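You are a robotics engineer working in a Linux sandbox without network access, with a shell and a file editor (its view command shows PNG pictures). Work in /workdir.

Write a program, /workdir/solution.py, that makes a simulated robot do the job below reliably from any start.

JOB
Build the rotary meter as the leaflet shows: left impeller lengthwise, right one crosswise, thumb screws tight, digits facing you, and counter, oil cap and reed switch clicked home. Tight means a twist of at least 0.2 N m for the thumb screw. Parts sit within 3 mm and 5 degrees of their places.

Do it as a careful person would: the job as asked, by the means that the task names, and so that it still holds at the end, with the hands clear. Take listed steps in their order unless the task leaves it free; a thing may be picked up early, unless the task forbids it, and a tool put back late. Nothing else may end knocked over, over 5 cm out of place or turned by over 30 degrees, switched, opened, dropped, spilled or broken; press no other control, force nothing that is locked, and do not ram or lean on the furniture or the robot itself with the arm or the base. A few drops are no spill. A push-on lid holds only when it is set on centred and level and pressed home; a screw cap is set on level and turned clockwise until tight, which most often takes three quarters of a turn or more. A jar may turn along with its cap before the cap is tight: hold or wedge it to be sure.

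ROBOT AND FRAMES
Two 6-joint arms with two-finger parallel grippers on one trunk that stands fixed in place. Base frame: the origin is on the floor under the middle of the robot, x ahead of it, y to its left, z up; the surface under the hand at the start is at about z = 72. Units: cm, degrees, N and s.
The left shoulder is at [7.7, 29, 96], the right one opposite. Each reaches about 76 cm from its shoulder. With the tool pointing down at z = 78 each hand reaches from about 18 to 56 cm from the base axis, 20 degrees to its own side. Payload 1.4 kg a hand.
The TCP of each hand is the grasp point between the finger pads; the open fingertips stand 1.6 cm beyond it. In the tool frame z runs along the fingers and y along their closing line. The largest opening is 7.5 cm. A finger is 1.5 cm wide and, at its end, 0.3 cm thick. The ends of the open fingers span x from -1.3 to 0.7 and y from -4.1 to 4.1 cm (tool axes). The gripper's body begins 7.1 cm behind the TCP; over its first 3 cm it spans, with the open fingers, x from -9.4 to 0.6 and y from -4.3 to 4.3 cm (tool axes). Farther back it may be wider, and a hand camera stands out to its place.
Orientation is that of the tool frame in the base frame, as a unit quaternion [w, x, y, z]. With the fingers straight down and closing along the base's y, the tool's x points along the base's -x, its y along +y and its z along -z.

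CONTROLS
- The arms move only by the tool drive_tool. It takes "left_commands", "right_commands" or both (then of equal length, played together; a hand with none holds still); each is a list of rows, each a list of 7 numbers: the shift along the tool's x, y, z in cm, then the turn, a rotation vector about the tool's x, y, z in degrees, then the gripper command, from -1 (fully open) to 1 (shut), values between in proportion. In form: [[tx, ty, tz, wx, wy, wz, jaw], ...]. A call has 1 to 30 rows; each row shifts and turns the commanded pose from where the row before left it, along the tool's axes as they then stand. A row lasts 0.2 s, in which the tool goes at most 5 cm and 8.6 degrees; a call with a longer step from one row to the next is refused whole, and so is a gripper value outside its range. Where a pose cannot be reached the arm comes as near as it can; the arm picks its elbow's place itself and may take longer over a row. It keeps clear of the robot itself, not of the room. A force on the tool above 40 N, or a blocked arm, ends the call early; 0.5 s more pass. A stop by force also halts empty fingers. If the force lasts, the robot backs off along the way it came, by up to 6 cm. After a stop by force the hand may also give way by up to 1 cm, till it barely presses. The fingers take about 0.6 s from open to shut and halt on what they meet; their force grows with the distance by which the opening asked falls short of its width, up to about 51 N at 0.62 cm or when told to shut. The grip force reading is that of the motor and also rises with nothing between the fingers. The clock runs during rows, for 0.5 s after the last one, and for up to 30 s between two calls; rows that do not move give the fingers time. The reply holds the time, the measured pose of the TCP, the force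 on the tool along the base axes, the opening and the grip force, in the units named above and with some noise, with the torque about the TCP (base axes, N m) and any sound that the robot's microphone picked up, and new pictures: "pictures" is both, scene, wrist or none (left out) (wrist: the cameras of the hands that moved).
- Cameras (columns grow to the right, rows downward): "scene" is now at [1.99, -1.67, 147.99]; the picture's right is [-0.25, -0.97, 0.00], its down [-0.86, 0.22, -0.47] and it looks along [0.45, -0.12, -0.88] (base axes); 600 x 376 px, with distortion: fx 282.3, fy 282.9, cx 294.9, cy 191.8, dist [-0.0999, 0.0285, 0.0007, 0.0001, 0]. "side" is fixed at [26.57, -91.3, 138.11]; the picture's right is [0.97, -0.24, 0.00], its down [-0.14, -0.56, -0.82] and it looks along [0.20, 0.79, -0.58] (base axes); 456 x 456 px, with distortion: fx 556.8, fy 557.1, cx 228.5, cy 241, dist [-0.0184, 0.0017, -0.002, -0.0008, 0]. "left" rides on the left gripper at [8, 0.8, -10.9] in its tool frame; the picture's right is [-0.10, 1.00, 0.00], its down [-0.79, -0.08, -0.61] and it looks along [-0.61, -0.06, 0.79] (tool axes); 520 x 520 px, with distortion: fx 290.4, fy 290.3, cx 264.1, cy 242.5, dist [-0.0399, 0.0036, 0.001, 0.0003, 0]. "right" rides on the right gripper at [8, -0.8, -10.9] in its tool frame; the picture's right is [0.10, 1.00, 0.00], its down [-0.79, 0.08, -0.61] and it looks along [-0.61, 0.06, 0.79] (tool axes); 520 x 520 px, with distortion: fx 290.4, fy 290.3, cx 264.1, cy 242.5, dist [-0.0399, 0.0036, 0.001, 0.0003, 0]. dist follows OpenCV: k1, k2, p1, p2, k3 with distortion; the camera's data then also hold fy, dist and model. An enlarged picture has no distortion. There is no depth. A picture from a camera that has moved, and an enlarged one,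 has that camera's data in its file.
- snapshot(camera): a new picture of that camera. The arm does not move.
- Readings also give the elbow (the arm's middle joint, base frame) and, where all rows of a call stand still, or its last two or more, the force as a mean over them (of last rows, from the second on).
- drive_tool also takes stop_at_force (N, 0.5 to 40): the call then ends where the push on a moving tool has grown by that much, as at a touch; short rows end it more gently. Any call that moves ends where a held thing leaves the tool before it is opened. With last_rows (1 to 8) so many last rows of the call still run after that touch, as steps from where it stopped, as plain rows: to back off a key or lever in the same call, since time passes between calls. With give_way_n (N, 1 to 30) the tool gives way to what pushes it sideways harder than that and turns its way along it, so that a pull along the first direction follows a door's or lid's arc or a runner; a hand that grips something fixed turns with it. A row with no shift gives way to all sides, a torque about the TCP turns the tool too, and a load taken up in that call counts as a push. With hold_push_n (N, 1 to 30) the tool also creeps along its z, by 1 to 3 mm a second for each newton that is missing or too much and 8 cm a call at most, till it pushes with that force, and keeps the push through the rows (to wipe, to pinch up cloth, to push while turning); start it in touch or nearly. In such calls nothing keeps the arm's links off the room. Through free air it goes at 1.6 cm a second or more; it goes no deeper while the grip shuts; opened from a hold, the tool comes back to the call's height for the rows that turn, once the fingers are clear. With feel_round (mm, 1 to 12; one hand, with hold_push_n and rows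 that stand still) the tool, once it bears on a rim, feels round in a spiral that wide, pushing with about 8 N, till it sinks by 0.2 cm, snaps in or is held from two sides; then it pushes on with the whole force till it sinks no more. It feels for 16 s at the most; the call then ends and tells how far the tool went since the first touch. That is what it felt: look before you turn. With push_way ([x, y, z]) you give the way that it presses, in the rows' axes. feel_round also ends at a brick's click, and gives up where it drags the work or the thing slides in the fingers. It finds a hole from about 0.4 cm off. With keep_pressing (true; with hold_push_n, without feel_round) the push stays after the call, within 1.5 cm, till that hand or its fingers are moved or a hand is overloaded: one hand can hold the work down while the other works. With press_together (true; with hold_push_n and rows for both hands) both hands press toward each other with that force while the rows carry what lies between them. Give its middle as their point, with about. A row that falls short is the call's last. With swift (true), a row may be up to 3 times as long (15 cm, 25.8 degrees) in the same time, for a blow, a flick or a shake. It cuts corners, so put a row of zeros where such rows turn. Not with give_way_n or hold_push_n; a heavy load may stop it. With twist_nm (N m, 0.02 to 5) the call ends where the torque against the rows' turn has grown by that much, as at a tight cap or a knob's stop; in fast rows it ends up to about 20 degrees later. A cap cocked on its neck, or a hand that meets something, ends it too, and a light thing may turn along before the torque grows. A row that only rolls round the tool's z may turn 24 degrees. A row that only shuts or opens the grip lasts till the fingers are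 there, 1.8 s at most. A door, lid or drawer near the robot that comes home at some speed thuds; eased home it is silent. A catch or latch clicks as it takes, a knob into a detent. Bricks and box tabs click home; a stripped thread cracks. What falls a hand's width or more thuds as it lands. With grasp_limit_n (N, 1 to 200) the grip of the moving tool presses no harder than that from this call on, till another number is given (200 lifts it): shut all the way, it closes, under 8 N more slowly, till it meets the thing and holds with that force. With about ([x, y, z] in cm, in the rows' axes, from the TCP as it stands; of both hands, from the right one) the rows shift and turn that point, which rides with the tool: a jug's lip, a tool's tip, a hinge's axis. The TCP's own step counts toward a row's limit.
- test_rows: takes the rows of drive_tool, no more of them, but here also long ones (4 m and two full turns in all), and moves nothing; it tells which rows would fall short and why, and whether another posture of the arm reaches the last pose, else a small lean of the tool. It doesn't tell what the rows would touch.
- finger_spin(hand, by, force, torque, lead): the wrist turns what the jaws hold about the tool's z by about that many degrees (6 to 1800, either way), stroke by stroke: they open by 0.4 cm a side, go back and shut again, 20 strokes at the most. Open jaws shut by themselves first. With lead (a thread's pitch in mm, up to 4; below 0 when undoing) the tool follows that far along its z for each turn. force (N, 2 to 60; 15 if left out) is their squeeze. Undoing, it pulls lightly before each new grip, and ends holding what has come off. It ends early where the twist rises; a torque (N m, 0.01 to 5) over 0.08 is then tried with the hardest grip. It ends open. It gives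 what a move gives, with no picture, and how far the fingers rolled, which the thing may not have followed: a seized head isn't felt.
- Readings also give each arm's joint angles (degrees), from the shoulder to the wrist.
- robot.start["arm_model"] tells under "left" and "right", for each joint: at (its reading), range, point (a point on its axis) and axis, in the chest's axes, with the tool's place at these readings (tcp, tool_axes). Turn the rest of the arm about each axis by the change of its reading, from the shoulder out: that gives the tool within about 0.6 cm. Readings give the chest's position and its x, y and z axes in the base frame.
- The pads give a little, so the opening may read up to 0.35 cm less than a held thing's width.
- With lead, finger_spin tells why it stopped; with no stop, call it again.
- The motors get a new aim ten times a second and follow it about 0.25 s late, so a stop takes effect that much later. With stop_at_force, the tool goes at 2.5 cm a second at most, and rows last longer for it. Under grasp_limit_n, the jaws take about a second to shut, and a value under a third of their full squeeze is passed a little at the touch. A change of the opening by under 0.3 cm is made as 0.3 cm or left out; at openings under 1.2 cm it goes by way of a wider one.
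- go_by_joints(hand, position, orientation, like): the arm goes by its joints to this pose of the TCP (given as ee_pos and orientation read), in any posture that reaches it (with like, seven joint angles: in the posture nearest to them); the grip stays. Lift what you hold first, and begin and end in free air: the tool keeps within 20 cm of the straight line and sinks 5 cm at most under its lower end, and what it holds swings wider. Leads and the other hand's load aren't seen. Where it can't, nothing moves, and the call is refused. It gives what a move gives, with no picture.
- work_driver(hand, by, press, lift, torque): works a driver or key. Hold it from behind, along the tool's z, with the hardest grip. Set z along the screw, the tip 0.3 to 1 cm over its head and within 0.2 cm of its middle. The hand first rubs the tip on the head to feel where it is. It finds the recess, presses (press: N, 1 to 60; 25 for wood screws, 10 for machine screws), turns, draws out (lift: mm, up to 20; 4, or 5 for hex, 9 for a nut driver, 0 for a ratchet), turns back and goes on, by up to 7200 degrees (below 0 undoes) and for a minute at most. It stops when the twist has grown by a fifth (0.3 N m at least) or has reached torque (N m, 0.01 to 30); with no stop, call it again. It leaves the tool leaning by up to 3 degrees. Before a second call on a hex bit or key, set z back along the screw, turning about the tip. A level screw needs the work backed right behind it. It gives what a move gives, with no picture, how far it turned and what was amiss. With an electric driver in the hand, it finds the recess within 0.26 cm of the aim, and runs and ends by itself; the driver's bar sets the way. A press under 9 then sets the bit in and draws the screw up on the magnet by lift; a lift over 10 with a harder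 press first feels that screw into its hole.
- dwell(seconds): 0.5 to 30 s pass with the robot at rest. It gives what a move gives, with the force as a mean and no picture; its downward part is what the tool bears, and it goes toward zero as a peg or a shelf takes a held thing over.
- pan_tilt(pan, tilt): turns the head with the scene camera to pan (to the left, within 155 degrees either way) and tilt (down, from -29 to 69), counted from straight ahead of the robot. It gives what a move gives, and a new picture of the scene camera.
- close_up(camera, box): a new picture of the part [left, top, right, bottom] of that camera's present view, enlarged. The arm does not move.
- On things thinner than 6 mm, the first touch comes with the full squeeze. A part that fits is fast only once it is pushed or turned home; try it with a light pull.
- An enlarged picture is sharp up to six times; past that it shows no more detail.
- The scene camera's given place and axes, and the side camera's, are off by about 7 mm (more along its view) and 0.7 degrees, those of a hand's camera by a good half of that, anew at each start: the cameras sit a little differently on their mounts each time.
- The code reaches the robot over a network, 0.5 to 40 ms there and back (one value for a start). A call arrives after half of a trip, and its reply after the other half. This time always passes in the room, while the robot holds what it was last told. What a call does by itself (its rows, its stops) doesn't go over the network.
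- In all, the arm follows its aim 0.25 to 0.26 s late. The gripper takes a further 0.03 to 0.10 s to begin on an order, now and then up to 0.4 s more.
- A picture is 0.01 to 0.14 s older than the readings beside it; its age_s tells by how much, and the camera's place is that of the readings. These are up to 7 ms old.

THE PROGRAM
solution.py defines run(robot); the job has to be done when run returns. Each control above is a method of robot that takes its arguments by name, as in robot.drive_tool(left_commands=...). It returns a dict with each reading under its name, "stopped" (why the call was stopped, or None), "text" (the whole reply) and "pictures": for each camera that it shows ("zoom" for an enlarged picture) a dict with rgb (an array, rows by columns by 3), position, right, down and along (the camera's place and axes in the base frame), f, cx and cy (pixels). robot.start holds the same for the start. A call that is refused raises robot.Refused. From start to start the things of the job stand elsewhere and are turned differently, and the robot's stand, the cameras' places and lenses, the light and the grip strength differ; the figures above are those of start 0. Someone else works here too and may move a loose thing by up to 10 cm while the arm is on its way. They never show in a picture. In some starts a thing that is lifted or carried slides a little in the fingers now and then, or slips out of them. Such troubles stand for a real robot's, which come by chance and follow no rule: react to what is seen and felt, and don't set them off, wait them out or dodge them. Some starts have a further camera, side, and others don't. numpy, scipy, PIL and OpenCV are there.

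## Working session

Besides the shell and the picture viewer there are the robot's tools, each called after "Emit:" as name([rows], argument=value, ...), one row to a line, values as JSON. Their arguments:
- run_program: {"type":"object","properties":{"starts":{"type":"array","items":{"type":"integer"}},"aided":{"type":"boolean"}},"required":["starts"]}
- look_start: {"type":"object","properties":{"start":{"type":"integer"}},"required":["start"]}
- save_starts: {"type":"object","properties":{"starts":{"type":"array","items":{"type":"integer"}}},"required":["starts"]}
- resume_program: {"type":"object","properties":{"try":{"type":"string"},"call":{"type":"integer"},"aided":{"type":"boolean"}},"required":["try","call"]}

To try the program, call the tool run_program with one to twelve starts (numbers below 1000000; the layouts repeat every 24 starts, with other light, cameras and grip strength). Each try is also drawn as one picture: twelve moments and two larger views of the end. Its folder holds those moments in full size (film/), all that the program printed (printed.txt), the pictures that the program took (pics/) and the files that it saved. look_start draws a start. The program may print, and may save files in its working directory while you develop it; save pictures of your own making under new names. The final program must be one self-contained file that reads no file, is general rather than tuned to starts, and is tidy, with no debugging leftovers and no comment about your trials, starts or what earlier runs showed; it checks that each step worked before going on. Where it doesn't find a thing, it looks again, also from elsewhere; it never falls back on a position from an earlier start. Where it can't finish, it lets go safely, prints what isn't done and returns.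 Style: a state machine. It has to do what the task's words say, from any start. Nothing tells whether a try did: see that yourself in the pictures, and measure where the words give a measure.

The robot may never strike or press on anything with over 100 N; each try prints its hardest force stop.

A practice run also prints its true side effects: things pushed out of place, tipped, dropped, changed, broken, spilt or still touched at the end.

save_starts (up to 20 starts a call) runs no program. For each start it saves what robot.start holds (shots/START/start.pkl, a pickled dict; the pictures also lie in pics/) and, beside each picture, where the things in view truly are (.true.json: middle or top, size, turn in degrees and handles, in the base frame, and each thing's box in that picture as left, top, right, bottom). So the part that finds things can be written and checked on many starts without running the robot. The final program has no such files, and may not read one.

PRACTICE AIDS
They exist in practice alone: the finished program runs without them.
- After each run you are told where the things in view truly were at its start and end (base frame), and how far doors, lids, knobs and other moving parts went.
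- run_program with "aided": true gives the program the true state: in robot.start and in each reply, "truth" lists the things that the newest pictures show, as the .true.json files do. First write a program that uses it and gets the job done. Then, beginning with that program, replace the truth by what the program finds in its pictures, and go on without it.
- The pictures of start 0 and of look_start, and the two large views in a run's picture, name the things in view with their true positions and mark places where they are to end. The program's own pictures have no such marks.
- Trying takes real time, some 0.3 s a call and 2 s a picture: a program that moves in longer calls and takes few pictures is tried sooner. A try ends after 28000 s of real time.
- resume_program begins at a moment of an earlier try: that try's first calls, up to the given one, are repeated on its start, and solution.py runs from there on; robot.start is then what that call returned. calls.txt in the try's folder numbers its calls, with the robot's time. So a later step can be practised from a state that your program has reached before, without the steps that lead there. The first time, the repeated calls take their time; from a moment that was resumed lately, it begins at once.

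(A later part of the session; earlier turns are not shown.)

```bash
cd /workdir && cat src/i_scene.py && sed -n 150,319p src/d_parts.py
```

```text
# ---------------------------------------------------------------------------
# The scene: finding things, keeping track of them, and moving among them
# ---------------------------------------------------------------------------

BENCH = Patch((-1, 2, 0), (38, 25))
LARGEST_FIRST = (COVER, PLATE, COUNTER, IMPELLER, GEAR, BEARING, MAGNET, CAP, REED, SCREW, DOWEL)


class Scene:
    """Everything on the table is kept in the frame of the meter's body."""

    LEAST_MATCH, MOST_SURPRISE, SURE_SCORE = 0.4, 7.0, 4.0

    def __init__(self, robot):
        self.belief = Belief()
        self.arms = [Arm(robot, side, self.belief) for side in ("left", "right")]
        self.head = Head(robot, self.belief)
        self.meter, self.rack, self.neighbours, self.leaflet = (
            Thing(self.belief, kind) for kind in (BODY, RACK, NEIGHBOURS, LEAFLET))
        self.parts = [Thing(self.belief, place.kind) for place in LEAFLET_STEPS if not place.thread]
        self.calibrated = []
        self.mistaken = []      # kinds and frames that a closer look did not bear out
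        self.shunned = []       # tool poses at which something has failed

    def things(self, *left_out):
        every = (self.meter, self.rack, self.neighbours, self.leaflet, *self.parts)
        return [thing for thing in every if thing.found and thing not in left_out]

    def missing(self, kind):
        return [part for part in self.parts if part.kind is kind and not part.found]

    def landmarks(self):
        """The large pieces of the meter that show from above: body and plate, and later cover and counter."""
        pieces = [self.meter, *(part for part in self.parts if part.built and part.kind.folds == 1)]
        return pieces[2:] or pieces

    def pose_of(self, place):
        """A place goes along with the piece that has its hole or pin."""
        for part in self.parts:
            if place.host and part.built is place.host:
                return part.pose @ inverse(place.host.frame) @ place.frame
        return self.meter.pose @ place.frame

    def clutter(self, *left_out):
        things = self.things(*left_out, *(arm.held for arm in self.arms))
        skins = [apply(thing.pose, thing.shape.skin) for thing in things]
        return Clutter(np.vstack([np.zeros((0, 3)), *skins]), self.shunned)

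    # Looking at what is known

    def _screens(self, camera, *left_out):
        view = inverse(camera.pose)
        return [(thing.shape, view @ thing.pose) for thing in self.things() + [arm.fingers for arm in self.arms]
                if thing not in left_out]

    def _fit(self, camera, picture, thing, prior):
        expected = inverse(camera.pose) @ thing.pose
        screens = screens_before(thing.shape, expected, self._screens(camera, thing))
        return Fit(picture, thing.shape, expected, prior, screens, thing.kind.spins)

    def match(self, camera, picture, thing, slack=None):
        """Learns from how a thing shows in a picture; slack is by how much it may have moved unnoticed."""
        rows = thing.jacobian_from(camera)
        sight = thing.shape.middle - apply(inverse(thing.pose), camera.pose[:3, 3])
        prior = rows @ self.belief.covariance @ rows.T + doubt(0.012, 0.15)
        prior[:3, :3] += np.outer(sight, sight) * (0.003 + 0.01 / thing.shape.radius) ** 2
        fit = self._fit(camera, picture, thing, prior)
        if slack is not None:
            wide = self._fit(camera, picture, thing, prior + slack)
            if wide.match > self.LEAST_MATCH and wide.merit > fit.merit + 0.06:
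                thing.loosen(slack)
                fit, prior = wide, prior + slack
        if fit.match < self.LEAST_MATCH or fit.surprise > self.MOST_SURPRISE:
            return False
        self.belief.learn(rows, prior, step_of(inverse(fit.expected) @ fit.frame), fit.information)
        return True

    def look_at(self, arm, thing, margin=0.6, slack=None):
        return self.match(arm.camera, arm.camera.picture_of(thing.corners, margin), thing, slack)

    def look_at_meter(self, camera, margin=0.6):
        """Tells whether the meter shows where it should."""
        landmarks = self.landmarks()
        picture = camera.picture_of(np.vstack([thing.corners for thing in landmarks]), margin)
        return any([self.match(camera, picture, thing) for thing in landmarks])

    # Finding what is not

    def forget(self, part):
        part.found = False
        self.mistaken.append((part.kind, part.frame))

    def find_meter(self):
        for aside in (None, 0, -35, 35):
            if aside is not None:
                self.head.turn_to(np.array([50, aside, TABLE]))
            if self._spot_meter():
                return True
        return False

    def _spot_meter(self):
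        camera = self.head.camera
        picture = Picture(camera.enlarged(camera.size / 2, 1.8))
        table = Patch((48, 0, TABLE), (28, 60), yaws=range(-170, 0, 10))
        for find in Search(picture, inverse(camera.pose), BODY).finds(table)[:3]:
            self.meter.put(find.frame, doubt((1, 1, 0.1), (0.05, 0.05, 2)))
            self.head.turn_to(self.meter.middle)
            if self.look_at_meter(camera, 3):
                for fixture in (self.rack, self.neighbours):
                    fixture.put(np.eye(4), doubt(0.02, 0.02), self.meter)
                self.meter.found = self.rack.found = self.neighbours.found = True
                break
        return self.meter.found

    def survey(self):
        """Looks for all loose things anew, with the head's camera."""
        for arm in self.arms:
            self.park(arm)
        for part in self.parts:
            part.found = bool(part.built)
        camera = self.head.camera
        picture = camera.mosaic_of(apply(self.meter.pose, BENCH.corners), 5)
        self.match(camera, picture, self.meter)
        behind = Patch((12, 20, 0), (18, 12), yaws=range(-20, 21, 10))
        for find in Search(picture, inverse(camera.pose) @ self.meter.pose, FIGURE).finds(behind)[:1]:
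            self.leaflet.put(find.frame, doubt(0.3, 1), self.meter)
            self.leaflet.found = True
        self._search(camera, picture, LARGEST_FIRST, BENCH)

    def seek(self, kind):
        """Looks for the missing parts of a kind: where they were, from the head, and then all over by hand."""
        for part in self.missing(kind):
            self.search_by_hand(kind, apply(part.frame, kind.shape.middle))
        if self.missing(kind):
            self.survey()
        for spot in ((-4, 7), (4, 7), (0, -11), *itertools.product((-23, 23), (11, -11))):
            if self.missing(kind):
                self.search_by_hand(kind, spot)
        return not self.missing(kind)

    def look_again(self, part):
        """Finds a part anew from near by; where that fails, it is taken to lie as it was seen."""
        part.found = part.doubtful = False
        try:
            self.search_by_hand(part.kind, apply(part.frame, part.shape.middle), 3)
        finally:
            part.found = True

    def search_by_hand(self, kind, spot, reach=13):
        """Looks for a kind of part round a spot, with the camera of the hand that sees it best."""
        patch = Patch((*spot[:2], 0), (reach, reach))
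        arm = self._face(self.arms, apply(self.meter.pose, patch.middle), range(-90, 91, 30), WIDEST)
        if arm:
            picture = arm.camera.mosaic_of(apply(self.meter.pose, patch.corners), 1.85)
            for thing in self.landmarks():
                self.match(arm.camera, picture, thing)
            self._search(arm.camera, picture, [kind], patch)

    def _search(self, camera, picture, kinds, area):
        """Takes the sure finds at once, and the weaker ones where nothing else has claimed the room."""
        view = inverse(camera.pose) @ self.meter.pose
        weaker = []
        for kind in kinds:
            holes = [[Patch(hole, (0.7, 0.7), (IN_HOLE,))] for hole in kind.holes]
            levels = [Patch(level.middle, level.reach, kind.rests) for level in (area, *self._ledges())]
            for patches in itertools.takewhile(lambda _: self.missing(kind), [*holes, levels]):
                search = Search(picture, view, kind, self._screens(camera))
                allowed = functools.partial(self._has_room, kind, area=area)
                for find in best_first(find for patch in patches if area.holds(patch.middle, patch.reach)
                                       for find in search.finds(patch, allowed)):
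                    if find.score > self.SURE_SCORE or find.rest is IN_HOLE:
                        self._take_in(camera, kind, find)
                    else:
                        weaker.append((kind, find))
        for kind, find in sorted(weaker, key=lambda pair: -pair[1].score):
            self._take_in(camera, kind, find)

    def _ledges(self):
        """The top of the rack, and that of the meter as far as it is built."""
        top = {BODY: BODY_TOP, PLATE: PLATE_TOP}.get(self.landmarks()[-1].kind, COVER_TOP)
        return Patch((*RACK.shape.middle[:2], RACK_TOP), (8, 9.5)), Patch((0, 0, top), (6.5, 3))

    def _has_room(self, kind, find, area=BENCH):
        middle = apply(find.frame, kind.shape.middle)
        if not area.holds(middle, 1):
            return False
        if any(kind is other and length(apply(frame, kind.shape.middle) - middle) < 0.7 and find.score < self.SURE_SCORE
               for other, frame in self.mistaken):
            return False
        core = apply(self.meter.pose @ find.frame, kind.shape.core)
        if core[:, 0].min() < DECK_FRONT + 4:
            return False
        return not any(thing.shape.contains(apply(inverse(thing.pose), core)).mean() > 0.04
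                       for thing in self.things(self.rack if find.rest is IN_HOLE else None)
                       if length(thing.middle - core.mean(0)) < thing.shape.radius + 2 * kind.shape.radius)

    def _take_in(self, camera, kind, find):
        if self.missing(kind) and self._has_room(kind, find):
            part = min(self.missing(kind), key=lambda part: length((part.frame - find.frame)[:3, 3]))
            part.put(find.frame, find.rest.covariance(0.4, 4), self.meter)
            part.found, part.doubtful = True, find.rest.lying and camera is self.head.camera

    # Moving among them

    def travel(self, arm, joints, **options):
        arm.follow(self.clutter().route(arm, joints), **options)

    def park(self, arm):
        if abs(arm.joints - arm.parking).max() > 8 * DEG:
            self.travel(arm, arm.parking, rest=0)

    def make_way_for(self, arm):
        for other in self.arms:
            if other is not arm:
                self.park(other)

    def calibrate(self, arm):
        """Learns, from two views of the meter, how an arm and its camera differ from their readings."""
        if arm not in self.calibrated:
            views = (self._face([arm], self.meter.middle, [yaw], 4) and self._take_bearings(arm)
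                     for yaw in (-40, 40, 0, 20, -20))
            if len(list(itertools.islice(filter(None, views), 2))) < 2:
                raise Mishap(f"the {arm.side} hand's camera does not see the meter")
            self.calibrated.append(arm)

    def _take_bearings(self, arm):
        tips = apply(arm.pose, arm.fingers.shape.edges[:, 0])
        self.match(arm.camera, arm.camera.picture_of(tips, 0.5), arm.fingers)
        return self.look_at_meter(arm.camera, 3)

    def _face(self, arms, target, yaws, opening):
        """Brings a hand to where its camera sees a point past the fingertips. Gives that arm, if there is one."""
        clutter, offers = self.clutter(), []
        views = np.array(list(itertools.product((15, 19, 24, 30), range(-5, 50, 5), yaws)))
        for arm in arms:
            away = target - arm.linkage.base
            facing = pose(target) @ turn("z", np.arctan2(away[1], away[0]))
            tools = np.array([facing @ turn("y", -pitch * DEG) @ turn("z", yaw * DEG) @ DOWN @ shift(z=-distance)
                              for distance, pitch, yaw in views])
            costs = abs(views - (15, 15, 0)) @ (0.1, 0.01, 0.01) + length(away) / 100
            costs += clutter.blockage(apply(tools, arm.camera.frame[:3, 3]), target)
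            good = (arm.margin(tools) > 5 * DEG) & (np.minimum(*clutter.clearances(tools, Hand(WIDEST))) > 5)
            offers += [(cost, arm, tool) for cost, tool in zip(costs[good], tools[good])]
        if not offers:
            return None
        _, arm, tool = min(offers, key=lambda offer: offer[0])
        self.make_way_for(arm)
        arm.open_to(opening)
        self.travel(arm, arm.linkage.joints(tool))
        return arm



def rack_shape():
    shape = Shape(0.3).prism(oblong(16, 18.9, 0.45, -21, 2.25), 0, RACK_TOP)
    holes = ((0.44, RACKED_IMPELLERS), (0.36, RACKED_SCREWS), (0.47, RACKED_DOWELS + RACKED_REED))
    return drilled(shape, RACK_TOP, *((radius, np.array(places)[:, :2]) for radius, places in holes))


def leaflet_shape():
    sheet = oblong(41.4, 40, x=-11.8, y=20)
    corners = apply(BOARD, at_height(sheet, 0))
    return Shape(0.5).block(sheet, -0.4, 0, BOARD).solid(np.vstack([corners, corners * (1, 1, 0)]))


def figure_shape():
    """The dark view from above in the lower right corner of the leaflet, by which the leaflet is found."""
    shape = Shape(0.3).block(oblong(10.4, 7.2, y=4.85), -0.4, 0, BOARD).mark(oblong(10.4, 7.2, y=4.85), 0, BOARD)
    return shape.mark(oblong(8.1, 3.9, 0.3, y=4.85), 0, BOARD).mark(oblong(17.6, 0.02), 0, BOARD)


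def neighbours_shape():
    """The tray to the left of the mat, and the other station with its glass tube to the right."""
    shape = Shape(0.5).block(oblong(18.4, 43, 0.5, -45.3, 2.6), 0, 3).block(oblong(11, 18, 0.5, 41, 2), 0, 1.6)
    return shape.block(oblong(30, 25, 1, 52, -1.5), 0, 5).block(arc(1.5, 38.2, 8.5), 0, 14)


def rings(radius, *heights, at=(0, 0)):
    return np.vstack([at_height(arc(radius, *at, count=12), z) for z in heights])


# A colour: weights for the logarithms of red, green and blue, and the least that their sum comes to.
RED, GREEN, BLUE = ((1, -1, 0), 0.16), ((-0.5, 1, -0.5), 0.08), ((-1, 0, 1), 0.14)
YELLOW, DARK, NOT_BLACK = ((0.5, 0.5, -1), 0.06), ((-0.33, -0.33, -0.33), 0.15), ((0.33, 0.33, 0.33), -0.6)
NOT_YELLOW = ((-0.5, -0.5, 1), -0.16)
ACROSS, LENGTHWISE, LEVEL = (0, 180), (90, 270), (2, 0.5)
BY_AN_END = tuple(Lever((5.0 * side, 0, 0.9), (-3.3 * side, 0, 0.9), 2.95) for side in (-1, 1))
BY_A_LOBE = tuple(Grip(4.07, shift(x, 0, 2.83) @ turn("x", -np.pi / 2) @ turn("z", facing), ACROSS, 2, range(-46, 47, 2))
                  for x in (-1.6, 1.6) for facing in (0, np.pi))
BY_THE_STUB = (Grip(0.78, shift(z=-0.17), cost=4, pitches=range(127, 145, 2)),)

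BODY = Kind("meter body", body_shape(), folds=1, tints=((YELLOW, at_height(oblong(11, 4.6), BODY_TOP)),))
RACK = Kind("rack", rack_shape(), folds=1)
LEAFLET = Kind("leaflet", leaflet_shape(), folds=1)
FIGURE = Kind("figure", figure_shape(), folds=1, tints=((DARK, apply(BOARD, at_height(oblong(9, 5, 0.3, y=4.85), 0))),))
SPOT = Kind("spot for the closed fingers", Shape(0.1).block(arc(0.05), 0, 0.05), folds=1,
            grips=tuple(Grip(0, turn("x", lean * DEG), pitches=range(-60, 61, 5)) for lean in range(-60, 61, 10)))
NEIGHBOURS = Kind("neighbours", neighbours_shape())
IMPELLER = Kind("impeller", impeller_shape(), grips(0.78, 7.0, 7.6, 8.2) + grips(4.6, 3.6, 2.0, yaws=LENGTHWISE)
                + BY_A_LOBE + BY_THE_STUB, folds=2, holes=RACKED_IMPELLERS, weight=1.1,
                rests=(STANDING, *(Rest(tilt, 0.8, 1.1 * np.sin(tilt * DEG), (5, 3)) for tilt in (90, 73, 57))),
                tints=((DARK, np.vstack([rings(1.1, 2, 4, at=(x, 0)) for x in (-1.2, 1.2)])),))
DOWEL = Kind("dowel pin", dowel_shape(), grips(0.8, 2.4, 2.7), rests=(STANDING, Rest(90, 1.8, 0.4, LEVEL)),
             holes=RACKED_DOWELS)
PLATE = Kind("head plate", plate_shape(), grips(5.9, 0.8, 1.0, 1.15, yaws=ACROSS), folds=1, weight=2.8, levers=BY_AN_END,
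             tints=((DARK, np.vstack([rings(0.2, 1.4, at=hole) for hole in DOWEL_HOLES])),
                    (NOT_YELLOW, at_height(oblong(7, 4.6), 1.4))))
BEARING = Kind("ball bearing", ring_shape(0.09, 1.1, 0.896, 0.603, 0.528), grips(2.2, 1.1, 1.2, 0.95),
               tints=((RED, rings(0.75, 1.1)),))
GEAR = Kind("timing gear", gear_shape(), grips(3.1, 0.85, 1.0, 1.1),
            spins=tuple(np.arange(-1, 2) * 2 * np.pi / TEETH / 3))
MAGNET = Kind("magnet coupling", ring_shape(0.02, 1.2, 0.95, 0.622, 0.452), grips(2.2, 0.95, 1.1, 1.25),
              tints=((RED, np.vstack([rings(1.05, 1.2), rings(1.1, 0.3, 0.6, 0.9)])),))
COVER = Kind("gear cover", cover_shape(), grips(5.9, 2.0, 3.0, yaws=ACROSS), folds=1, weight=5.0, levers=BY_AN_END,
             tints=((YELLOW, at_height(oblong(8, 5), 4)),))
SCREW = Kind("thumb screw", screw_shape(), grips(2.4, 7.65) + grips(0.57, 4.8, cost=3),
             rests=(STANDING, *(Rest(tilt, 7.65, 1.25, (4, 0.5)) for tilt in (82, 96, 102))),
             holes=RACKED_SCREWS,
             tints=((DARK, np.vstack([rings(1.25, 7.4, 7.9), rings(0.6, 8.3)])), (NOT_BLACK, rings(0.28, 2, 3.5, 5))))
COUNTER = Kind("counter", counter_shape(), grips(4.0, 2.0, 2.8, yaws=ACROSS) + grips(4.6, 2.0, 2.8, yaws=LENGTHWISE), folds=1,
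               tints=((DARK, rings(0.2, 3.6, at=REED_HOLE)),), weight=0.7)
CAP = Kind("oil cap", cap_shape(), grips(1.8, 1.0, 1.3),
           rests=(STANDING, Rest(90, 0.9, 0.9, LEVEL)), tints=((BLUE, rings(0.9, 0.6, 1.2)),))
REED = Kind("reed switch", reed_shape(), grips(1.46, 2.4, 2.8), rests=(STANDING, Rest(90, 2.3, 0.75, LEVEL)),
            holes=RACKED_REED, tints=((GREEN, rings(0.74, 1.8, 2.3, 2.8)),))


@dataclass(eq=False)
class Place:
    """Where a part is to go, in the frame of the meter's body."""

    name: str
    kind: Kind
    frame: np.ndarray
    gates: tuple = ()       # where it threads in or on: how high above its place, and at which level of the part
    drop: float = 0.0       # it is let go so far above its place, where the fingers can't follow it
    leeway: float = 0.25    # and may be let go so much higher still
    push: float = 3.0       # newtons
    clicks: bool = False
    thread: float = 0.0     # so far it is screwed down to here, from where an earlier step has set it
    play: bool = False      # nothing holds it exactly in its place
    host: "Place" = None    # the place of the piece that takes it, if that is not the body

    @property
    def entry(self):
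        return self.gates[0][0] if self.gates else 0.0

    @property
    def clear(self):
        """So far above its place the part's foot is level with the first gate."""
        return sum(self.gates[0]) if self.gates else 0.0


def both(kind, spots, z, prefix="", **how):
    return [Place(f"{prefix}{side} {kind.name}", kind, shift(*spot, z), **how)
            for side, spot in zip(("left", "right"), spots)]


COVER_PLACE = Place("gear cover", COVER, shift(z=PLATE_TOP), ((3.1, 0), (1.0, 0)), push=6, play=True)
COUNTER_PLACE = Place("counter", COUNTER, shift(*BOSS, COVER_TOP), ((0.8, 0),), clicks=True, play=True,
                      host=COVER_PLACE)
LEAFLET_STEPS = (
    Place("left impeller", IMPELLER, shift(*SHAFTS[0], 0.9), ((4.2, 0.8), (0.8, 0))),
    Place("right impeller", IMPELLER, shift(*SHAFTS[1], 0.9) @ turn("z", np.pi / 2), ((4.2, 0.8), (0.8, 0))),
    *both(DOWEL, DOWEL_HOLES, 4.7, gates=((1.2, 0),), push=8),
    Place("head plate", PLATE, shift(z=BODY_TOP), ((4.5, 0), (2.4, 0)), push=6),
    *both(BEARING, SHAFTS, 6.6, gates=((3.8, 0),), drop=0.35, leeway=0.3),
    *both(GEAR, SHAFTS, 7.7, gates=((2.7, 0),), push=6),
    Place("magnet coupling", MAGNET, shift(*SHAFTS[0], 9.1), ((1.3, 0),), push=6),
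    COVER_PLACE,
    *both(SCREW, SCREW_HOLES, 5.6, gates=((5.7, 0),), drop=0.4, leeway=2.0, push=2, host=COVER_PLACE),
    *both(SCREW, SCREW_HOLES, 5.0, "tight ", thread=0.6, host=COVER_PLACE),
    COUNTER_PLACE,
    Place("oil cap", CAP, shift(*NIPPLE, COVER_TOP), ((0.9, 0),), clicks=True, host=COVER_PLACE),
    Place("reed switch", REED, shift(*BOSS) @ shift(*REED_HOLE, 13.7), ((1.2, 0),), clicks=True, host=COUNTER_PLACE),
)

WIDEST, UNLIMITED_GRIP = 7.5, 200
PINCH = np.array([0.0, 0.0, 1.0])       # the point between the pads, in the tool's frame, that takes a part
FINGER = np.array([                     # cross-sections of a finger: z, back edge, inner face, outer face
    (1.6, -0.51, 0.0, 0.285), (-1.06, -2.82, 0.06, 0.77), (-2.8, -4.42, 0.2, 1.47),
    (-4.3, -6.5, 0.2, 2.1), (-5.0, -9.4, 0.2, 2.3), (-7.1, -9.4, 0.2, 2.3)])
FINGER_FRONT = 0.645


@functools.cache
def fingers_shape(width):
    shape = Shape(0.12)
    for side in (-1, 1):
        sections = [np.array([(x, side * (width / 2 + y), z) for x, y in
                              ((FINGER_FRONT, inner), (FINGER_FRONT, outer), (back, outer), (back, inner))])
                    for z, back, inner, outer in FINGER]
        shape.loft(sections[:3]).solid(np.vstack(sections[2:]))
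    return shape


class Hand:
    """The room that a hand takes up, in the tool's frame. Its camera sits a little to one side."""

    def __init__(self, width, mirror=0):
        self.width = width
        self.camera = shift(8.75, -0.87 * mirror, -11.85) @ turn("y", -37.6 * DEG)
        fingers = [(x, side * (width / 2 + outer), z) for z, back, _, outer in FINGER
                   for x in (FINGER_FRONT, back) for side in (-1, 1)]
        self.tips = np.array(fingers[:4])
        self.corners = np.vstack([fingers[4:], *itertools.product((-9.4, 0.6), (-4.3, 4.3), (-7.0,)),
                                  apply(self.camera, list(itertools.product((-1.25, 1.25), repeat=3)))])

    def distances(self, points):
        """About how far points lie from the fingers, and from the rest of the hand."""
        x, y, z = np.moveaxis(points, -1, 0)
        depth, back, _, outer = FINGER[::-1].T
        aside = abs(y) - self.width / 2
        fingers = np.maximum.reduce([x - FINGER_FRONT, 0.75 * (np.interp(z, depth, back) - x), z - depth[-1],
                                     depth[0] - z, -aside, aside - np.interp(z, depth, outer)])
        rails = np.maximum.reduce([abs(x + 4.4) - 5.0, abs(y) - 4.3, abs(z + 8.0) - 1.2])
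        motor = np.maximum(np.hypot(x + 4.4, y) - 2.9, z + 8.0)
        bracket = np.maximum.reduce([abs(x - 3) - 5, abs(y) - 1.2, abs(z + 11.85) - 0.6])
        camera = abs(apply(inverse(self.camera), points)).max(-1) - 1.25
        return fingers, np.minimum.reduce([rails, motor, bracket, camera])
```

```bash
cd /workdir && sed -n 1,149p src/d_parts.py
```

```text
# ---------------------------------------------------------------------------
# The meter and the hand. A part's frame lies in the middle of its foot: x right, y back, z up.
# ---------------------------------------------------------------------------

TABLE = 72.0
DECK_EDGE = DECK_FRONT, DECK_TOP = 15.7, 85.2       # of the slab on which the robot's arms stand
FRONT, BOARD = turn("x", np.pi / 2), shift(z=0.4) @ turn("x", 67 * DEG)
BODY_TOP, PLATE_TOP, COVER_TOP, RACK_TOP = 5.9, 7.3, 11.3, 1.6
CASE = oblong(12.8, 5.9, 0.45)
SHAFTS = ((-1.6, 0.0), (1.6, 0.0))
DOWEL_HOLES = ((-4.6, 1.8), (4.6, 1.8))
SCREW_HOLES = ((-5.3, -0.4), (5.3, -0.4))
BOSS, NIPPLE, REED_HOLE = (-1.6, 0.0), (2.5, 1.3), (0.0, 0.6)
RACKED_IMPELLERS, RACKED_SCREWS = ((-25.5, 9, 0.8), (-16.5, 9, 0.8)), ((-25.5, 1.5, 0.4), (-16.5, 1.5, 0.4))
RACKED_DOWELS, RACKED_REED = ((-26.5, -5, 0.4), (-21, -5, 0.4)), ((-15.5, -5, 0.4),)
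TEETH = 32
LOWER_RIM, UPPER_RIM, NO_RIM = (True, False), (False, True), (False, False)


class Rest:
    """A way of lying: the axis is tilted about a point of it, so far along it and so high up."""

    def __init__(self, tilt=0.0, along=0.0, height=0.0, slack=(0.5, 0.5)):
        self.tilted = turn("x", tilt * DEG) @ shift(z=-along)
        self.frame, self.slack = shift(z=height) @ self.tilted, slack
        self.lying = tilt % 180 != 0

    def covariance(self, across, degrees):
        change = adjoint(inverse(self.tilted))
        return change @ doubt((across, across, 0.05), (*self.slack, degrees)) @ change.T


STANDING, IN_HOLE = Rest(), Rest(slack=(2.5, 2.5))


@dataclass
class Grip:
    """Where the fingers may close: on the origin of a frame and along its y, at some turns about the part's axis."""

    width: float
    frame: np.ndarray
    yaws: tuple = ()        # any, if none are given
    cost: float = 0.0
    pitches: range = range(-140, 141, 5)


def grips(width, *heights, yaws=(), cost=0.0):
    return tuple(Grip(width, shift(z=height), yaws, cost + 0.25 * rank) for rank, height in enumerate(heights))


@dataclass
class Lever:
    """A push from the side, near one end, swings a long part about a pivot."""

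    end: tuple
    pivot: tuple
    half_width: float


@dataclass(eq=False)
class Kind:
    name: str
    shape: Shape
    grips: tuple = ()
    folds: int = 0          # how often it looks alike in one turn about its axis; 0 for a round part
    spins: tuple = (0,)     # turns about its axis to try when matching it, for details that repeat
    rests: tuple = (STANDING,)
    holes: tuple = ()       # the places that the rack has for it
    tints: tuple = ()       # pairs of a colour and the points of its skin that have it
    levers: tuple = ()
    weight: float = 0.2     # newtons


def drilled(shape, z, *patterns):
    for radius, places in patterns:
        for place in places:
            shape.mark(arc(radius, *place), z)
    return shape


def body_shape():
    shape = Shape(0.25).prism(CASE, 0.1, BODY_TOP).prism(oblong(16.7, 10.93), 0, 0.1, rims=UPPER_RIM)
    meet = np.arccos(1.6 / 2.41) / DEG
    chamber = arc(2.41, 1.6, 0, meet - 180, 180 - meet, 60)[:-1]
    shape.mark(np.vstack([chamber, -chamber]), BODY_TOP)
    drilled(shape, BODY_TOP, (0.31, SCREW_HOLES), (0.39, DOWEL_HOLES))
    drilled(shape, 0.15, (0.58, itertools.product((-7.78, 7.78), (-4.8, 4.8))))
    for x in (-4.18, 4.18):
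        shape.mark(oblong(2.9, 2.3, x=x, y=3.24), 2.95, FRONT)
    port = arc(2.0, 0, 3.13)
    return shape.prism(port, -5.17, 5.17, FRONT, rims=NO_RIM).mark(arc(1.49, 0, 3.13), 5.17, FRONT)


def impeller_shape():
    roll = np.exp(1j * np.linspace(0, np.pi / 2, 20, endpoint=False))
    lobe, waist = 5 * roll - roll ** 5, 1j * (3 * roll + roll ** -3)[::2]
    cycloid = np.r_[lobe, waist, -lobe, -waist] * 0.386 * np.exp(-1j * np.pi / 4)
    outline = np.c_[cycloid.real, cycloid.imag]
    shape = Shape(0.12).wall(outline - 0.025 * unit(outline), 0.8, 4.87).block(oblong(2.4, 1.5), 0.8, 4.87)
    shape.block(arc(1.1, -1.2), 0.8, 4.87).block(arc(1.1, 1.2), 0.8, 4.87)
    return shape.prism(arc(0.395), 4.87, 9.32).mark(arc(0.25), 9.47).prism(arc(0.395), 0, 0.8, rims=NO_RIM)


def dowel_shape():
    return Shape(0.1).prism(arc(0.4), 0.15, 3.45).block(arc(0.25), 0, 3.6).mark(arc(0.25), 3.6)


def ring_shape(chamfer, height, *radii):
    shape = Shape(0.1).block(arc(1.1 - chamfer), 0, chamfer).prism(arc(1.1), chamfer, height)
    return drilled(shape, height, *((radius, [(0, 0)]) for radius in radii))


def gear_shape():
    angles = (np.arange(TEETH)[:, None] + [-0.38, -0.14, 0.14, 0.38]).ravel() * 2 * np.pi / TEETH
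    teeth = np.tile([1.476, 1.663, 1.663, 1.476], TEETH)[:, None] * np.c_[np.cos(angles), np.sin(angles)]
    return Shape(0.08).block(arc(1.55), 0, 0.8).mark(teeth, 0.8).prism(arc(0.8), 0.8, 1.4).mark(arc(0.455), 1.4)


def plate_shape():
    return drilled(Shape().prism(CASE, 0, 1.4), 1.4, (1.14, SHAFTS), (0.36, SCREW_HOLES), (0.43, DOWEL_HOLES))


def cover_shape():
    shape = Shape().prism(CASE, 0.02, 4).prism(arc(0.86, *BOSS), 4, 4.81).prism(arc(0.545, *NIPPLE), 4, 4.79)
    return drilled(shape, 4, (0.37, SCREW_HOLES))


def screw_shape():
    shape = Shape(0.04).wall(arc(0.3), 0.2, 0.2, rims=LOWER_RIM)
    shape.spacing = 0.1
    shape.block(arc(0.15), 0, 0.2).prism(arc(0.3), 0.2, 6.36, rims=NO_RIM).prism(arc(0.61), 6.36, 7.03, rims=LOWER_RIM)
    return shape.prism(arc(1.26), 7.03, 8.1, rims=LOWER_RIM).block(arc(1.1), 8.1, 8.3).mark(arc(1.102), 8.31)


def counter_shape():
    shape = Shape(0.15).prism(oblong(4.6, 4.0, 0.29), 0, 3.6).mark(arc(0.433, *REED_HOLE), 3.6)
    return shape.mark(oblong(4.02, 2.02, y=2.08), 2.02, FRONT).mark(oblong(3.69, 1.15, y=2.3), 2.02, FRONT)


def cap_shape():
    shape = Shape(0.1).block(arc(0.9), 0, 1.65).wall(arc(0.9), 0, 0.25, rims=LOWER_RIM)
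    return shape.wall(arc(0.94), 0.35, 1.5, rims=NO_RIM).wall(arc(0.9), 1.6, 1.65, rims=UPPER_RIM).mark(arc(0.78), 1.77)


def reed_shape():
    shape = Shape(0.1).block(arc(0.28), 0, 0.12).bevel(0.28, 0, -1).prism(arc(0.405), 0.125, 1.2)
    shape.bevel(0.643, 1.2, -1).block(arc(0.643), 1.2, 3.39).prism(arc(0.74), 1.295, 3.29).bevel(0.643, 3.39, 1)
    return shape.prism(arc(0.4), 3.39, 3.885).bevel(0.3, 3.985, 1)
```

```bash
cd /workdir && cat exp/hooks.py exp/fast.py exp/ck.py ckl.py exp/r1.py sb.sh; ls exp runs | head -100
```

```text
import pickle,time,traceback
OUT=open('out.txt','w',buffering=1);FITS=open('fits.pkl','wb')
np.set_printoptions(precision=2,suppress=True,linewidth=220)
class G_: robot=None;scene=None;B=None;truth={}
def say(*a): print(re.sub(' +',' ',' '.join(map(str,a))).replace('[ ','['),file=OUT)
U_=np.array([1,1,1,DEG,DEG,DEG])
def wrapm(cls,name):
    def deco(f):
        old=getattr(cls,name);setattr(cls,name,lambda self,*a,**k:f(old,self,*a,**k))
    return deco
@wrapm(Scene,'__init__')
def _(old,s,robot): G_.scene=s;old(s,robot)
@wrapm(Scene,'_fit')
def _(old,s,cam,pic,t,prior):
    f=old(s,cam,pic,t,prior);G_.fits.append(f);return f
@wrapm(Scene,'match')
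def _(old,s,cam,pic,t,slack=None):
    G_.fits=[];P=t.pose;C=cam.pose;view=inverse(C)
    scr=[(o.kind.name,view@o.pose,o.parent.width if o.kind.name=='fingers' else 0) for o in s.things(t,s.leaflet,s.neighbours)+[a.fingers for a in s.arms if a.fingers is not t] if length(o.middle-t.middle)<20]
    ok=old(s,cam,pic,t,slack);F=G_.fits;f=F[-1] if F[-1].match>s.LEAST_MATCH and F[-1].merit>F[0].merit+.06 else F[0]
    say('\t#%d %s %s m%.2f n%d s%.1f'%(G_.robot.n,cam.name[0],t.kind.name.split()[-1],f.match,f.count,f.surprise),gap_between(P,C@f.frame)/U_,'WIDE(%.2f)'%F[0].match if f is not F[0] else '','' if ok else 'REJ')
    pickle.dump(dict(n=G_.robot.n,cam=cam.name,name=t.kind.name,exp=f.expected,frame=f.frame,prior=np.linalg.inv(f.stiffness),match=f.match,scr=scr,w=t.parent.width if isinstance(t.parent,Arm) else None),FITS);FITS.flush()
    return ok
def truth_of(t):
    s=G_.scene;c=[x for x in G_.robot.last.get('truth',[]) if x['name']==t.kind.name]
    mine=apply(inverse(s.meter.pose),t.middle)
    if not c or G_.B is None: return 'belief %s'%mine
    x=min(c,key=lambda x:length(apply(inverse(G_.B),x['centre'])-mine))
    return 'TRUE %s foot %.1f yaw %d tilt %d belief %s yaw %.0f tilt %.0f'%(apply(inverse(G_.B),x['centre']).round(1),x['foot_top_z'][0]-72,wrap(x['yaw']-yaw_of(G_.B)/DEG,360),x['tilt'],mine,yaw_of(inverse(s.meter.pose)@t.pose)/DEG,tilt_of(t.pose)/DEG)
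@wrapm(Scene,'_take_in')
def _(old,s,cam,kind,find):
    m=s.missing(kind);old(s,cam,kind,find)
    if m and m[0].found: say('FOUND',kind.name,'%.1f'%find.score,truth_of(m[0]))
@wrapm(Scene,'survey')
def _(old,s):
    old(s);say('MISSING',[p.kind.name for p in s.parts if not p.found],'leaflet',s.leaflet.found)
    pickle.dump((s.meter.pose,[(t.kind.name,inverse(s.meter.pose)@t.pose) for t in s.things()]),open('lay%d.pkl'%G_.robot.n,'wb'))
def begin(robot):
    G_.robot=robot=Log(robot);robot.last=robot.start
    try: G_.B=body_from_truth(robot.start['truth'])
    except Exception: pass
    return robot
def stamp(a=None):
    r=G_.robot.last;return '#%d t%.0f'%(G_.robot.n,G_.t)
G_.t=0
@wrapm(Arm,'note')
def _(old,a,reply):
    old(a,reply);G_.t=reply['t'];extra=[l for l in reply['text'].split('\n') if not l.startswith(('left_','right_','left joints','right joints','t:','chest','head p'))]
    if extra: say('\tTEXT',stamp(),extra)
@wrapm(Arm,'press')
def _(old,a,force,point,shake=0.):
    p=apply(a.pose,point);old(a,force,point,shake);say('\tpress',force,shake,stamp(),apply(a.pose,point)-p,'F',a.reading('ft_force'))
@wrapm(Descent,'trim')
def _(old,d,level,tol,tries):
    e=d._miss(d.dipped(level),level);n=G_.robot.n;r=old(d,level,tol,tries)
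    say('\ttrim %.1f'%level,'x%d'%(G_.robot.n-n),e[:2],d._miss(d.dipped(level),level)/U_,'h%.2f'%d.height);return r
@wrapm(Descent,'square')
def _(old,d,h,level,deg):
    n=G_.robot.n;old(d,h,level,deg)
    if G_.robot.n>n: say('\tsquare x%d'%(G_.robot.n-n),d._miss(d.plumb(level))[3:]/DEG)
@wrapm(Handling,'__init__')
def _(old,t,scene,p):
    old(t,scene,p);k=p.arm.linkage
    say('PLAN',p.part.kind.name,'->',p.place.name,p.arm.side,'c%.1f w%.2f'%(p.cost,p.width),'pinch',apply(p.grasp,PINCH),'rel%.0f'%(np.arctan2(-p.grasp[2,0],-p.grasp[2,2])/DEG),(k.joints(p.part.pose@p.grasp)/DEG).round(),(k.joints(t.seat@p.grasp)/DEG).round())
@wrapm(Job,'_set_back')
def _(old,j,reason,state,w=1): say('SETBACK',stamp(),reason);return old(j,reason,state,w)
@wrapm(Tightening,'_turn')
def _(old,t,h):
    r=old(t,h);say('\tstroke',stamp(),'%.0f h%.2f'%(t.sweep/DEG,h),r,t.arm.width,t.arm.reading('grasp_force'),t.arm.reading('ft_force'),truth_of(t.part).split('bel')[0]);return r
def hook_state(name):
    @wrapm(Job,name)
    def _(old,j):
        c=time.process_time();say(name.upper(),stamp());r=old(j);t=j.work
        if name in('lift',): say('\tin hand',step_of(t.part.frame@t.plan.grasp)/U_,'w',t.arm.width,truth_of(t.part))
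        if name in('insert','press','check'): say('\t=',t.place.name,gap_between(t.seat,t.part.pose)/U_,truth_of(t.part))
        if time.process_time()-c>8: say('\tcpu %.0f'%(time.process_time()-c))
        return r
for st_ in State:
    if st_ is not State.DONE: hook_state(st_.name.lower())
print_=print
def print(*a,**k):
    if k: print_(*a,**k)
    elif not str(a[0]).startswith('Setback'): say('PRINT',*a)
def run(robot):
    robot=begin(robot)
    try: Job(robot).run();say('END',stamp(),'cpu %.0f'%time.process_time())
    except Exception: say(traceback.format_exc())
Job.MOST_SETBACKS=4.5
@wrapm(Job,'__init__')
def _(old,j,robot):
    old(j,robot);keep=int(robot.start['left_ee_pos'][0]*100+.5)%4==0
    j.steps=[p for p in j.steps if not p.thread or (keep and 'right' in p.name)]
import os
def _ids(robot):
    d={'robot':robot}
    for k,v in globals().items():
        if isinstance(v,(Kind,Rest)) or (isinstance(v,type) and v.__module__==Kind.__module__): d[k]=v
        if isinstance(v,Kind): d[k+'.shape']=v.shape
    for p in LEAFLET_STEPS: d['step '+p.name]=p
    return d
def ck_save(job,state,path):
    back={id(v):k for k,v in _ids(job.robot).items()}
    class P(pickle.Pickler):
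        def persistent_id(s,o): return back.get(id(o)) or ('fingers' if isinstance(o,Shape) else None)
    with open(path,'wb') as f: P(f).dump((job,state,G_.B))
def ck_load(robot,path):
    d=_ids(robot);d['fingers']=fingers_shape(4.)
    class U(pickle.Unpickler):
        def persistent_load(s,k): return d[k]
    job,state,G_.B=U(open(path,'rb')).load();G_.scene=job.scene
    for a in job.scene.arms: a.fingers.shape=fingers_shape(a.width);a.reply={k:v for k,v in a.reply.items() if k!='pictures'}
    return job,state
def ck_state(name):
    @wrapm(Job,name)
    def _(old,j):
        os.makedirs('ck',exist_ok=True);ck_save(j,name,'ck/%d_%s.pkl'%(G_.robot.n,name));return old(j)
for st_ in ('choose','insert','tighten','grasp'): ck_state(st_)
# from ckl import *; m,job=ckload('019_9','178_choose')  (run's own code, or src=path)
import sys,glob,os,types,pickle
sys.path.insert(0,'/workdir')
def ckload(run,name,src=None):
    d=os.path.abspath(glob.glob('/workdir/runs/'+run.replace('_','_start'))[0]);os.makedirs('/tmp/ckw',exist_ok=True);os.chdir('/tmp/ckw')
    m=types.ModuleType('sol');sys.modules['sol']=m;exec(open(src or d+'/solution.py').read(),m.__dict__)
    class R: n=0;last={}
    m.G_.robot=R();job,st=m.ck_load(R(),glob.glob(d+'/ck/'+name+'*')[0]);os.chdir('/workdir');return m,job
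def run(robot):
    robot=begin(robot)
    try:
        j,st=ck_load(robot,'/workdir/rep/017_0/ck/415_insert.pkl');s=j.scene
        rng=np.random.default_rng(0)
        for i in range(90):
            a=s.arms[i%2];k=a.linkage
            y=rng.uniform(-45,22)*k.mirror;z=rng.choice([73,75,78,82,88,96]);p=np.array([40,y,z]);az=np.arctan2(y-k.base[1],28-k.base[0])/DEG
            T=pose(p)@turn('z',az*DEG)@turn('y',-rng.uniform(-10,30)*DEG)@turn('z',(rng.uniform(-50,50)-.7*az)*DEG)@DOWN
            P=[k.tool(a.aim),*k.tool(np.linspace(a.aim,k.joints(shift(z=98-z)@T),4)[1:])]+[shift(-1.*n)@T for n in range(27)]
            rows=[[*map(float,step_of(inverse(u)@v)/U_),a.jaw] for u,v in zip(P,P[1:])]
            try: r=robot.test_rows(**{a.side+'_commands':rows});pickle.dump((a.side,P[1:],r['text']),open('tests.pkl','ab'))
            except robot.Refused as e: say('REF',e)
        t=j.transfer;t.part.loosen(doubt(.5,3));j.MOST_SETBACKS=2
        j.run(State[st.upper()]);say('END',stamp())
    except Exception: say(traceback.format_exc())
for d in runs/$1_start*; do echo == ${d#*start}; grep -E "SETBACK|END|PRINT|MISSING \['|leaflet False|Error|TEXT" $d/out.txt | grep -vE "\['(heard: snap|stops so far[^']*|stopped in row[^']*)'(, 'stop[^']*')*\]$" | sed -E 's/SETBACK //; s/; the commanded pose is now the measured one//; s/ \(the readings are from after the stop\)//;s/stopped in row ([0-9]+) \([a-z ]*\)/r\1/' | cut -c1-130; done
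exp:
cell0.py
ck.py
e1.py
e2.py
e3.py
e4.py
e5.py
e6.py
e7.py
e8.py
e9.py
fast.py
hooks.py
r1.py
r2.py
simple.py
t1.py

runs:
007_start0
008_start0
008_start12
008_start5
009_start0
009_start1
009_start10
009_start11
009_start2
009_start3
009_start4
009_start5
009_start6
009_start7
009_start8
009_start9
010_start0
011_start0
012_start0
012_start1
013_start0
013_start21
014_start0
015_start12
016_start13
016_start14
016_start15
016_start16
016_start17
016_start18
016_start19
016_start20
016_start21
016_start22
016_start23
017_start0
017_start21
017_start5
017_start7
018_start0
019_start2
019_start5
019_start7
019_start9
020_start2
021_start2
022_start24
022_start29
022_start31
022_start33
023_start25
023_start26
023_start27
023_start30
023_start32
023_start34
023_start36
023_start38
024_start30
025_start42
025_start43
025_start49
025_start51
025_start52
025_start56
025_start58
025_start60
026_start42
027_start42
```

```bash
cd /workdir && cat ed.py src/a_geom.py | head -130 && sed -n 1,156p src/f_belief.py
```

```text
def sub(path,*pairs):
    s=open('/workdir/'+path).read()
    for a,b in zip(pairs[::2],pairs[1::2]):
        if isinstance(a,tuple):
            i=s.index(a[0]);j=s.index(a[1],i) if a[1] else len(s);s=s[:i]+b+s[j:]
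        else:
            assert s.count(a)==1,(path,s.count(a),a);s=s.replace(a,b)
    open('/workdir/'+path,'w').write(s)
import collections
import contextlib
import enum
import functools
import itertools
import re
from dataclasses import dataclass

import cv2
import numpy as np
from scipy.linalg import block_diag
from scipy.ndimage import maximum_filter1d
from scipy.spatial import ConvexHull, KDTree
from scipy.spatial.transform import Rotation

DEG = np.pi / 180
UP = np.array([0.0, 0.0, 1.0])


# ---------------------------------------------------------------------------
# Poses: 4 x 4 matrices, lengths in cm, angles in radians
# ---------------------------------------------------------------------------

def pose(position=(0, 0, 0), rotation=None):
    result = np.eye(4)
    result[:3, 3] = position
    if rotation is not None:
        result[:3, :3] = rotation
    return result


def shift(x=0.0, y=0.0, z=0.0):
    return pose((x, y, z))


def turn(axis, angle):
    """Turn about the x, y or z axis; an array of angles gives an array of poses."""
    angle = np.asarray(angle, float)
    i, j = {"x": (1, 2), "y": (2, 0), "z": (0, 1)}[axis]
    result = np.tile(np.eye(4), angle.shape + (1, 1))
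    result[..., i, i] = result[..., j, j] = np.cos(angle)
    result[..., j, i] = np.sin(angle)
    result[..., i, j] = -np.sin(angle)
    return result


def inverse(frame):
    return np.linalg.inv(frame)


def apply(frame, points):
    """Points given in a frame (or in each of several frames), in the outer frame."""
    points = np.asarray(points, float)
    if points.ndim == 1:
        return frame[..., :3, :3] @ points + frame[..., :3, 3]
    return points @ np.swapaxes(frame[..., :3, :3], -1, -2) + frame[..., None, :3, 3]


def nudge(step):
    """The pose made of a shift step[:3] and a rotation vector step[3:]."""
    return pose(step[:3], cv2.Rodrigues(np.array(step[3:], float))[0])


def step_of(frame):
    """The reverse of nudge."""
    return np.r_[frame[:3, 3], Rotation.from_matrix(frame[:3, :3]).as_rotvec()]


def gap_between(start, end):
    """Shift and rotation vector from one pose to another, along the outer axes."""
    spin = Rotation.from_matrix(end[:3, :3] @ start[:3, :3].T).as_rotvec()
    return np.r_[end[:3, 3] - start[:3, 3], spin]


def length(vectors):
    return np.linalg.norm(vectors, axis=-1)


def unit(vectors):
    return vectors / np.maximum(length(vectors), 1e-12)[..., None]


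def wrap(angle, period=2 * np.pi):
    return (angle + period / 2) % period - period / 2


def yaw_of(frame):
    return np.arctan2(frame[1, 0], frame[0, 0])


def tilt_of(frame):
    return np.arccos(np.clip(frame[2, 2], -1, 1))


# ---------------------------------------------------------------------------
# What is believed about arms, cameras and things: one Kalman filter over a tree of frames
# ---------------------------------------------------------------------------

def adjoint(frame):
    """Carries a small shift and turn from a frame's own axes to the outer ones."""
    result = np.zeros((6, 6))
    result[:3, :3] = result[3:, 3:] = frame[:3, :3]
    result[:3, 3:] = np.cross(frame[:3, 3], frame[:3, :3].T).T
    return result


def doubt(shifts, degrees, axes=np.eye(3)):
    """A covariance from standard deviations of shift and turn along the rows of axes."""
    rows = np.kron(np.eye(2), axes) * np.r_[np.broadcast_to(shifts, 3), np.broadcast_to(degrees, 3) * DEG][:, None]
    return rows.T @ rows


class Belief:
    def __init__(self):
        self.covariance = np.zeros((0, 0))
        self.corrections = []

    def add(self, covariance, correct):
        """Takes in six more unknowns; correct is called with each change of them."""
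        size = len(self.covariance)
        self.covariance = block_diag(self.covariance, covariance)
        self.corrections.append(correct)
        return slice(size, size + 6)

    def reset(self, slot, covariance, kept=0.0):
        self.covariance[slot] *= kept
        self.covariance[:, slot] *= kept
        self.covariance[slot, slot] += (1 - kept ** 2) * covariance

    def learn(self, rows, prior, step, information):
        """Updates by a fit that began with the covariance prior and moved by step."""
        spread = self.covariance @ rows.T
        change = spread @ np.linalg.solve(prior, step)
        self.covariance -= spread @ np.linalg.solve(np.eye(6) + information @ prior, information) @ spread.T
        self.covariance = (self.covariance + self.covariance.T) / 2
        for correct, part in zip(self.corrections, change.reshape(-1, 6)):
            correct(part)


class Node:
    """An uncertain frame that rides on a parent: another node, an arm, or with None the robot's base."""

    def __init__(self, belief, frame, covariance, parent=None):
        self.belief, self.frame, self.parent = belief, frame, parent
        self.slot = belief.add(covariance, self._correct)

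    def _correct(self, step):
        self.frame = self.frame @ nudge(step)

    @property
    def pose(self):
        return self.parent.pose @ self.frame if self.parent else self.frame

    def jacobian(self):
        rows = self.parent.jacobian() if self.parent else np.zeros((6, len(self.belief.covariance)))
        rows[:, self.slot] += adjoint(self.pose)
        return rows

    def jacobian_from(self, other):
        """How this frame, as seen from another, moves along its own axes with each unknown."""
        return adjoint(inverse(self.pose)) @ (self.jacobian() - (other.jacobian() if other else 0))

    def put(self, frame, covariance, parent=None):
        self.frame, self.parent = frame, parent
        self.belief.reset(self.slot, covariance)

    def loosen(self, covariance):
        self.belief.covariance[self.slot, self.slot] += covariance

    def hand_to(self, parent):
        """Changes the parent, and keeps the pose and all that is known about it."""
        change = np.eye(len(self.belief.covariance))
        change[self.slot] = self.jacobian_from(parent)
        self.belief.covariance = change @ self.belief.covariance @ change.T
        self.frame, self.parent = (inverse(parent.pose) @ self.pose if parent else self.pose), parent


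class Thing(Node):
    def __init__(self, belief, kind):
        super().__init__(belief, np.eye(4), doubt(1, 1))
        self.kind, self.shape = kind, kind.shape
        self.found = False
        self.built = None           # the place at which it sits
        self.doubtful = False       # it lies flat, and has been seen from afar only

    @property
    def middle(self):
        return apply(self.pose, self.shape.middle)

    @property
    def corners(self):
        return apply(self.pose, self.shape.corners)


class Camera(Node):
    SHARPEST = 6.0

    def __init__(self, robot, name, belief, frame, covariance, parent):
        super().__init__(belief, frame, covariance, parent)
        data = robot.start["pictures"][name]
        self.robot, self.name = robot, name
        self.size = np.array(data["rgb"].shape[1::-1], float)
        self.lens = np.array([[data["f"], 0, data["cx"]], [0, data.get("fy", data["f"]), data["cy"]], [0, 0, 1]])
        self.distortion = np.array(data.get("dist", np.zeros(5)), float)

    def pixels(self, points):
        """Where points of the base frame lie in the camera's full view."""
        seen = apply(inverse(self.pose), points)
        seen[:, 2] = np.maximum(seen[:, 2], length(seen[:, :2]) / 1.6)
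        return cv2.projectPoints(seen, np.zeros(3), np.zeros(3), self.lens, self.distortion)[0][:, 0]

    def enlarged(self, middle, zoom):
        half = self.size / 2 / np.clip(zoom, 1.02, self.SHARPEST)
        middle = np.clip(middle, half + 0.5, self.size - 1.5 - half)
        box = np.r_[middle - half, middle + half].tolist()
        return self.robot.close_up(camera=self.name, box=box)["pictures"]["zoom"]

    def picture_of(self, points, margin):
        """An enlarged picture that just holds some points, with a margin in cm."""
        pixels = np.clip(self.pixels(points), 0, self.size)
        border = margin * self.lens[0, 0] / length(points.mean(0) - self.pose[:3, 3])
        zoom = (self.size / (np.ptp(pixels, axis=0) + 2 * border)).min()
        return Picture(self.enlarged((pixels.min(0) + pixels.max(0)) / 2, zoom))

    def mosaic_of(self, points, zoom):
        """A picture of some points that is put together from enlarged ones."""
        pixels = np.clip(self.pixels(points), 0, self.size)
        stride = 0.93 * self.size / zoom
        counts = np.maximum(np.ceil(np.ptp(pixels, axis=0) / stride), 1)
        grid = itertools.product(*(np.arange(count) - (count - 1) / 2 for count in counts))
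        middle = (pixels.min(0) + pixels.max(0)) / 2
        return Picture(stitched([self.enlarged(middle + stride * place, zoom) for place in grid]))


class Head:
    def __init__(self, robot, belief):
        self.robot, self.belief = robot, belief
        self.pose = stated_camera(robot.start["pictures"]["scene"])
        self.camera = Camera(robot, "scene", belief, np.eye(4), doubt((0.5, 0.5, 0.9), 0.5), self)

    def jacobian(self):
        return np.zeros((6, len(self.belief.covariance)))

    def turn_to(self, point):
        x, y, z = point - self.pose[:3, 3]
        reply = self.robot.pan_tilt(pan=float(np.arctan2(y, x) / DEG),
                                    tilt=float(min(np.arctan2(-z, np.hypot(x, y)) / DEG, 68)))
        self.pose = stated_camera(reply["pictures"]["scene"])
```

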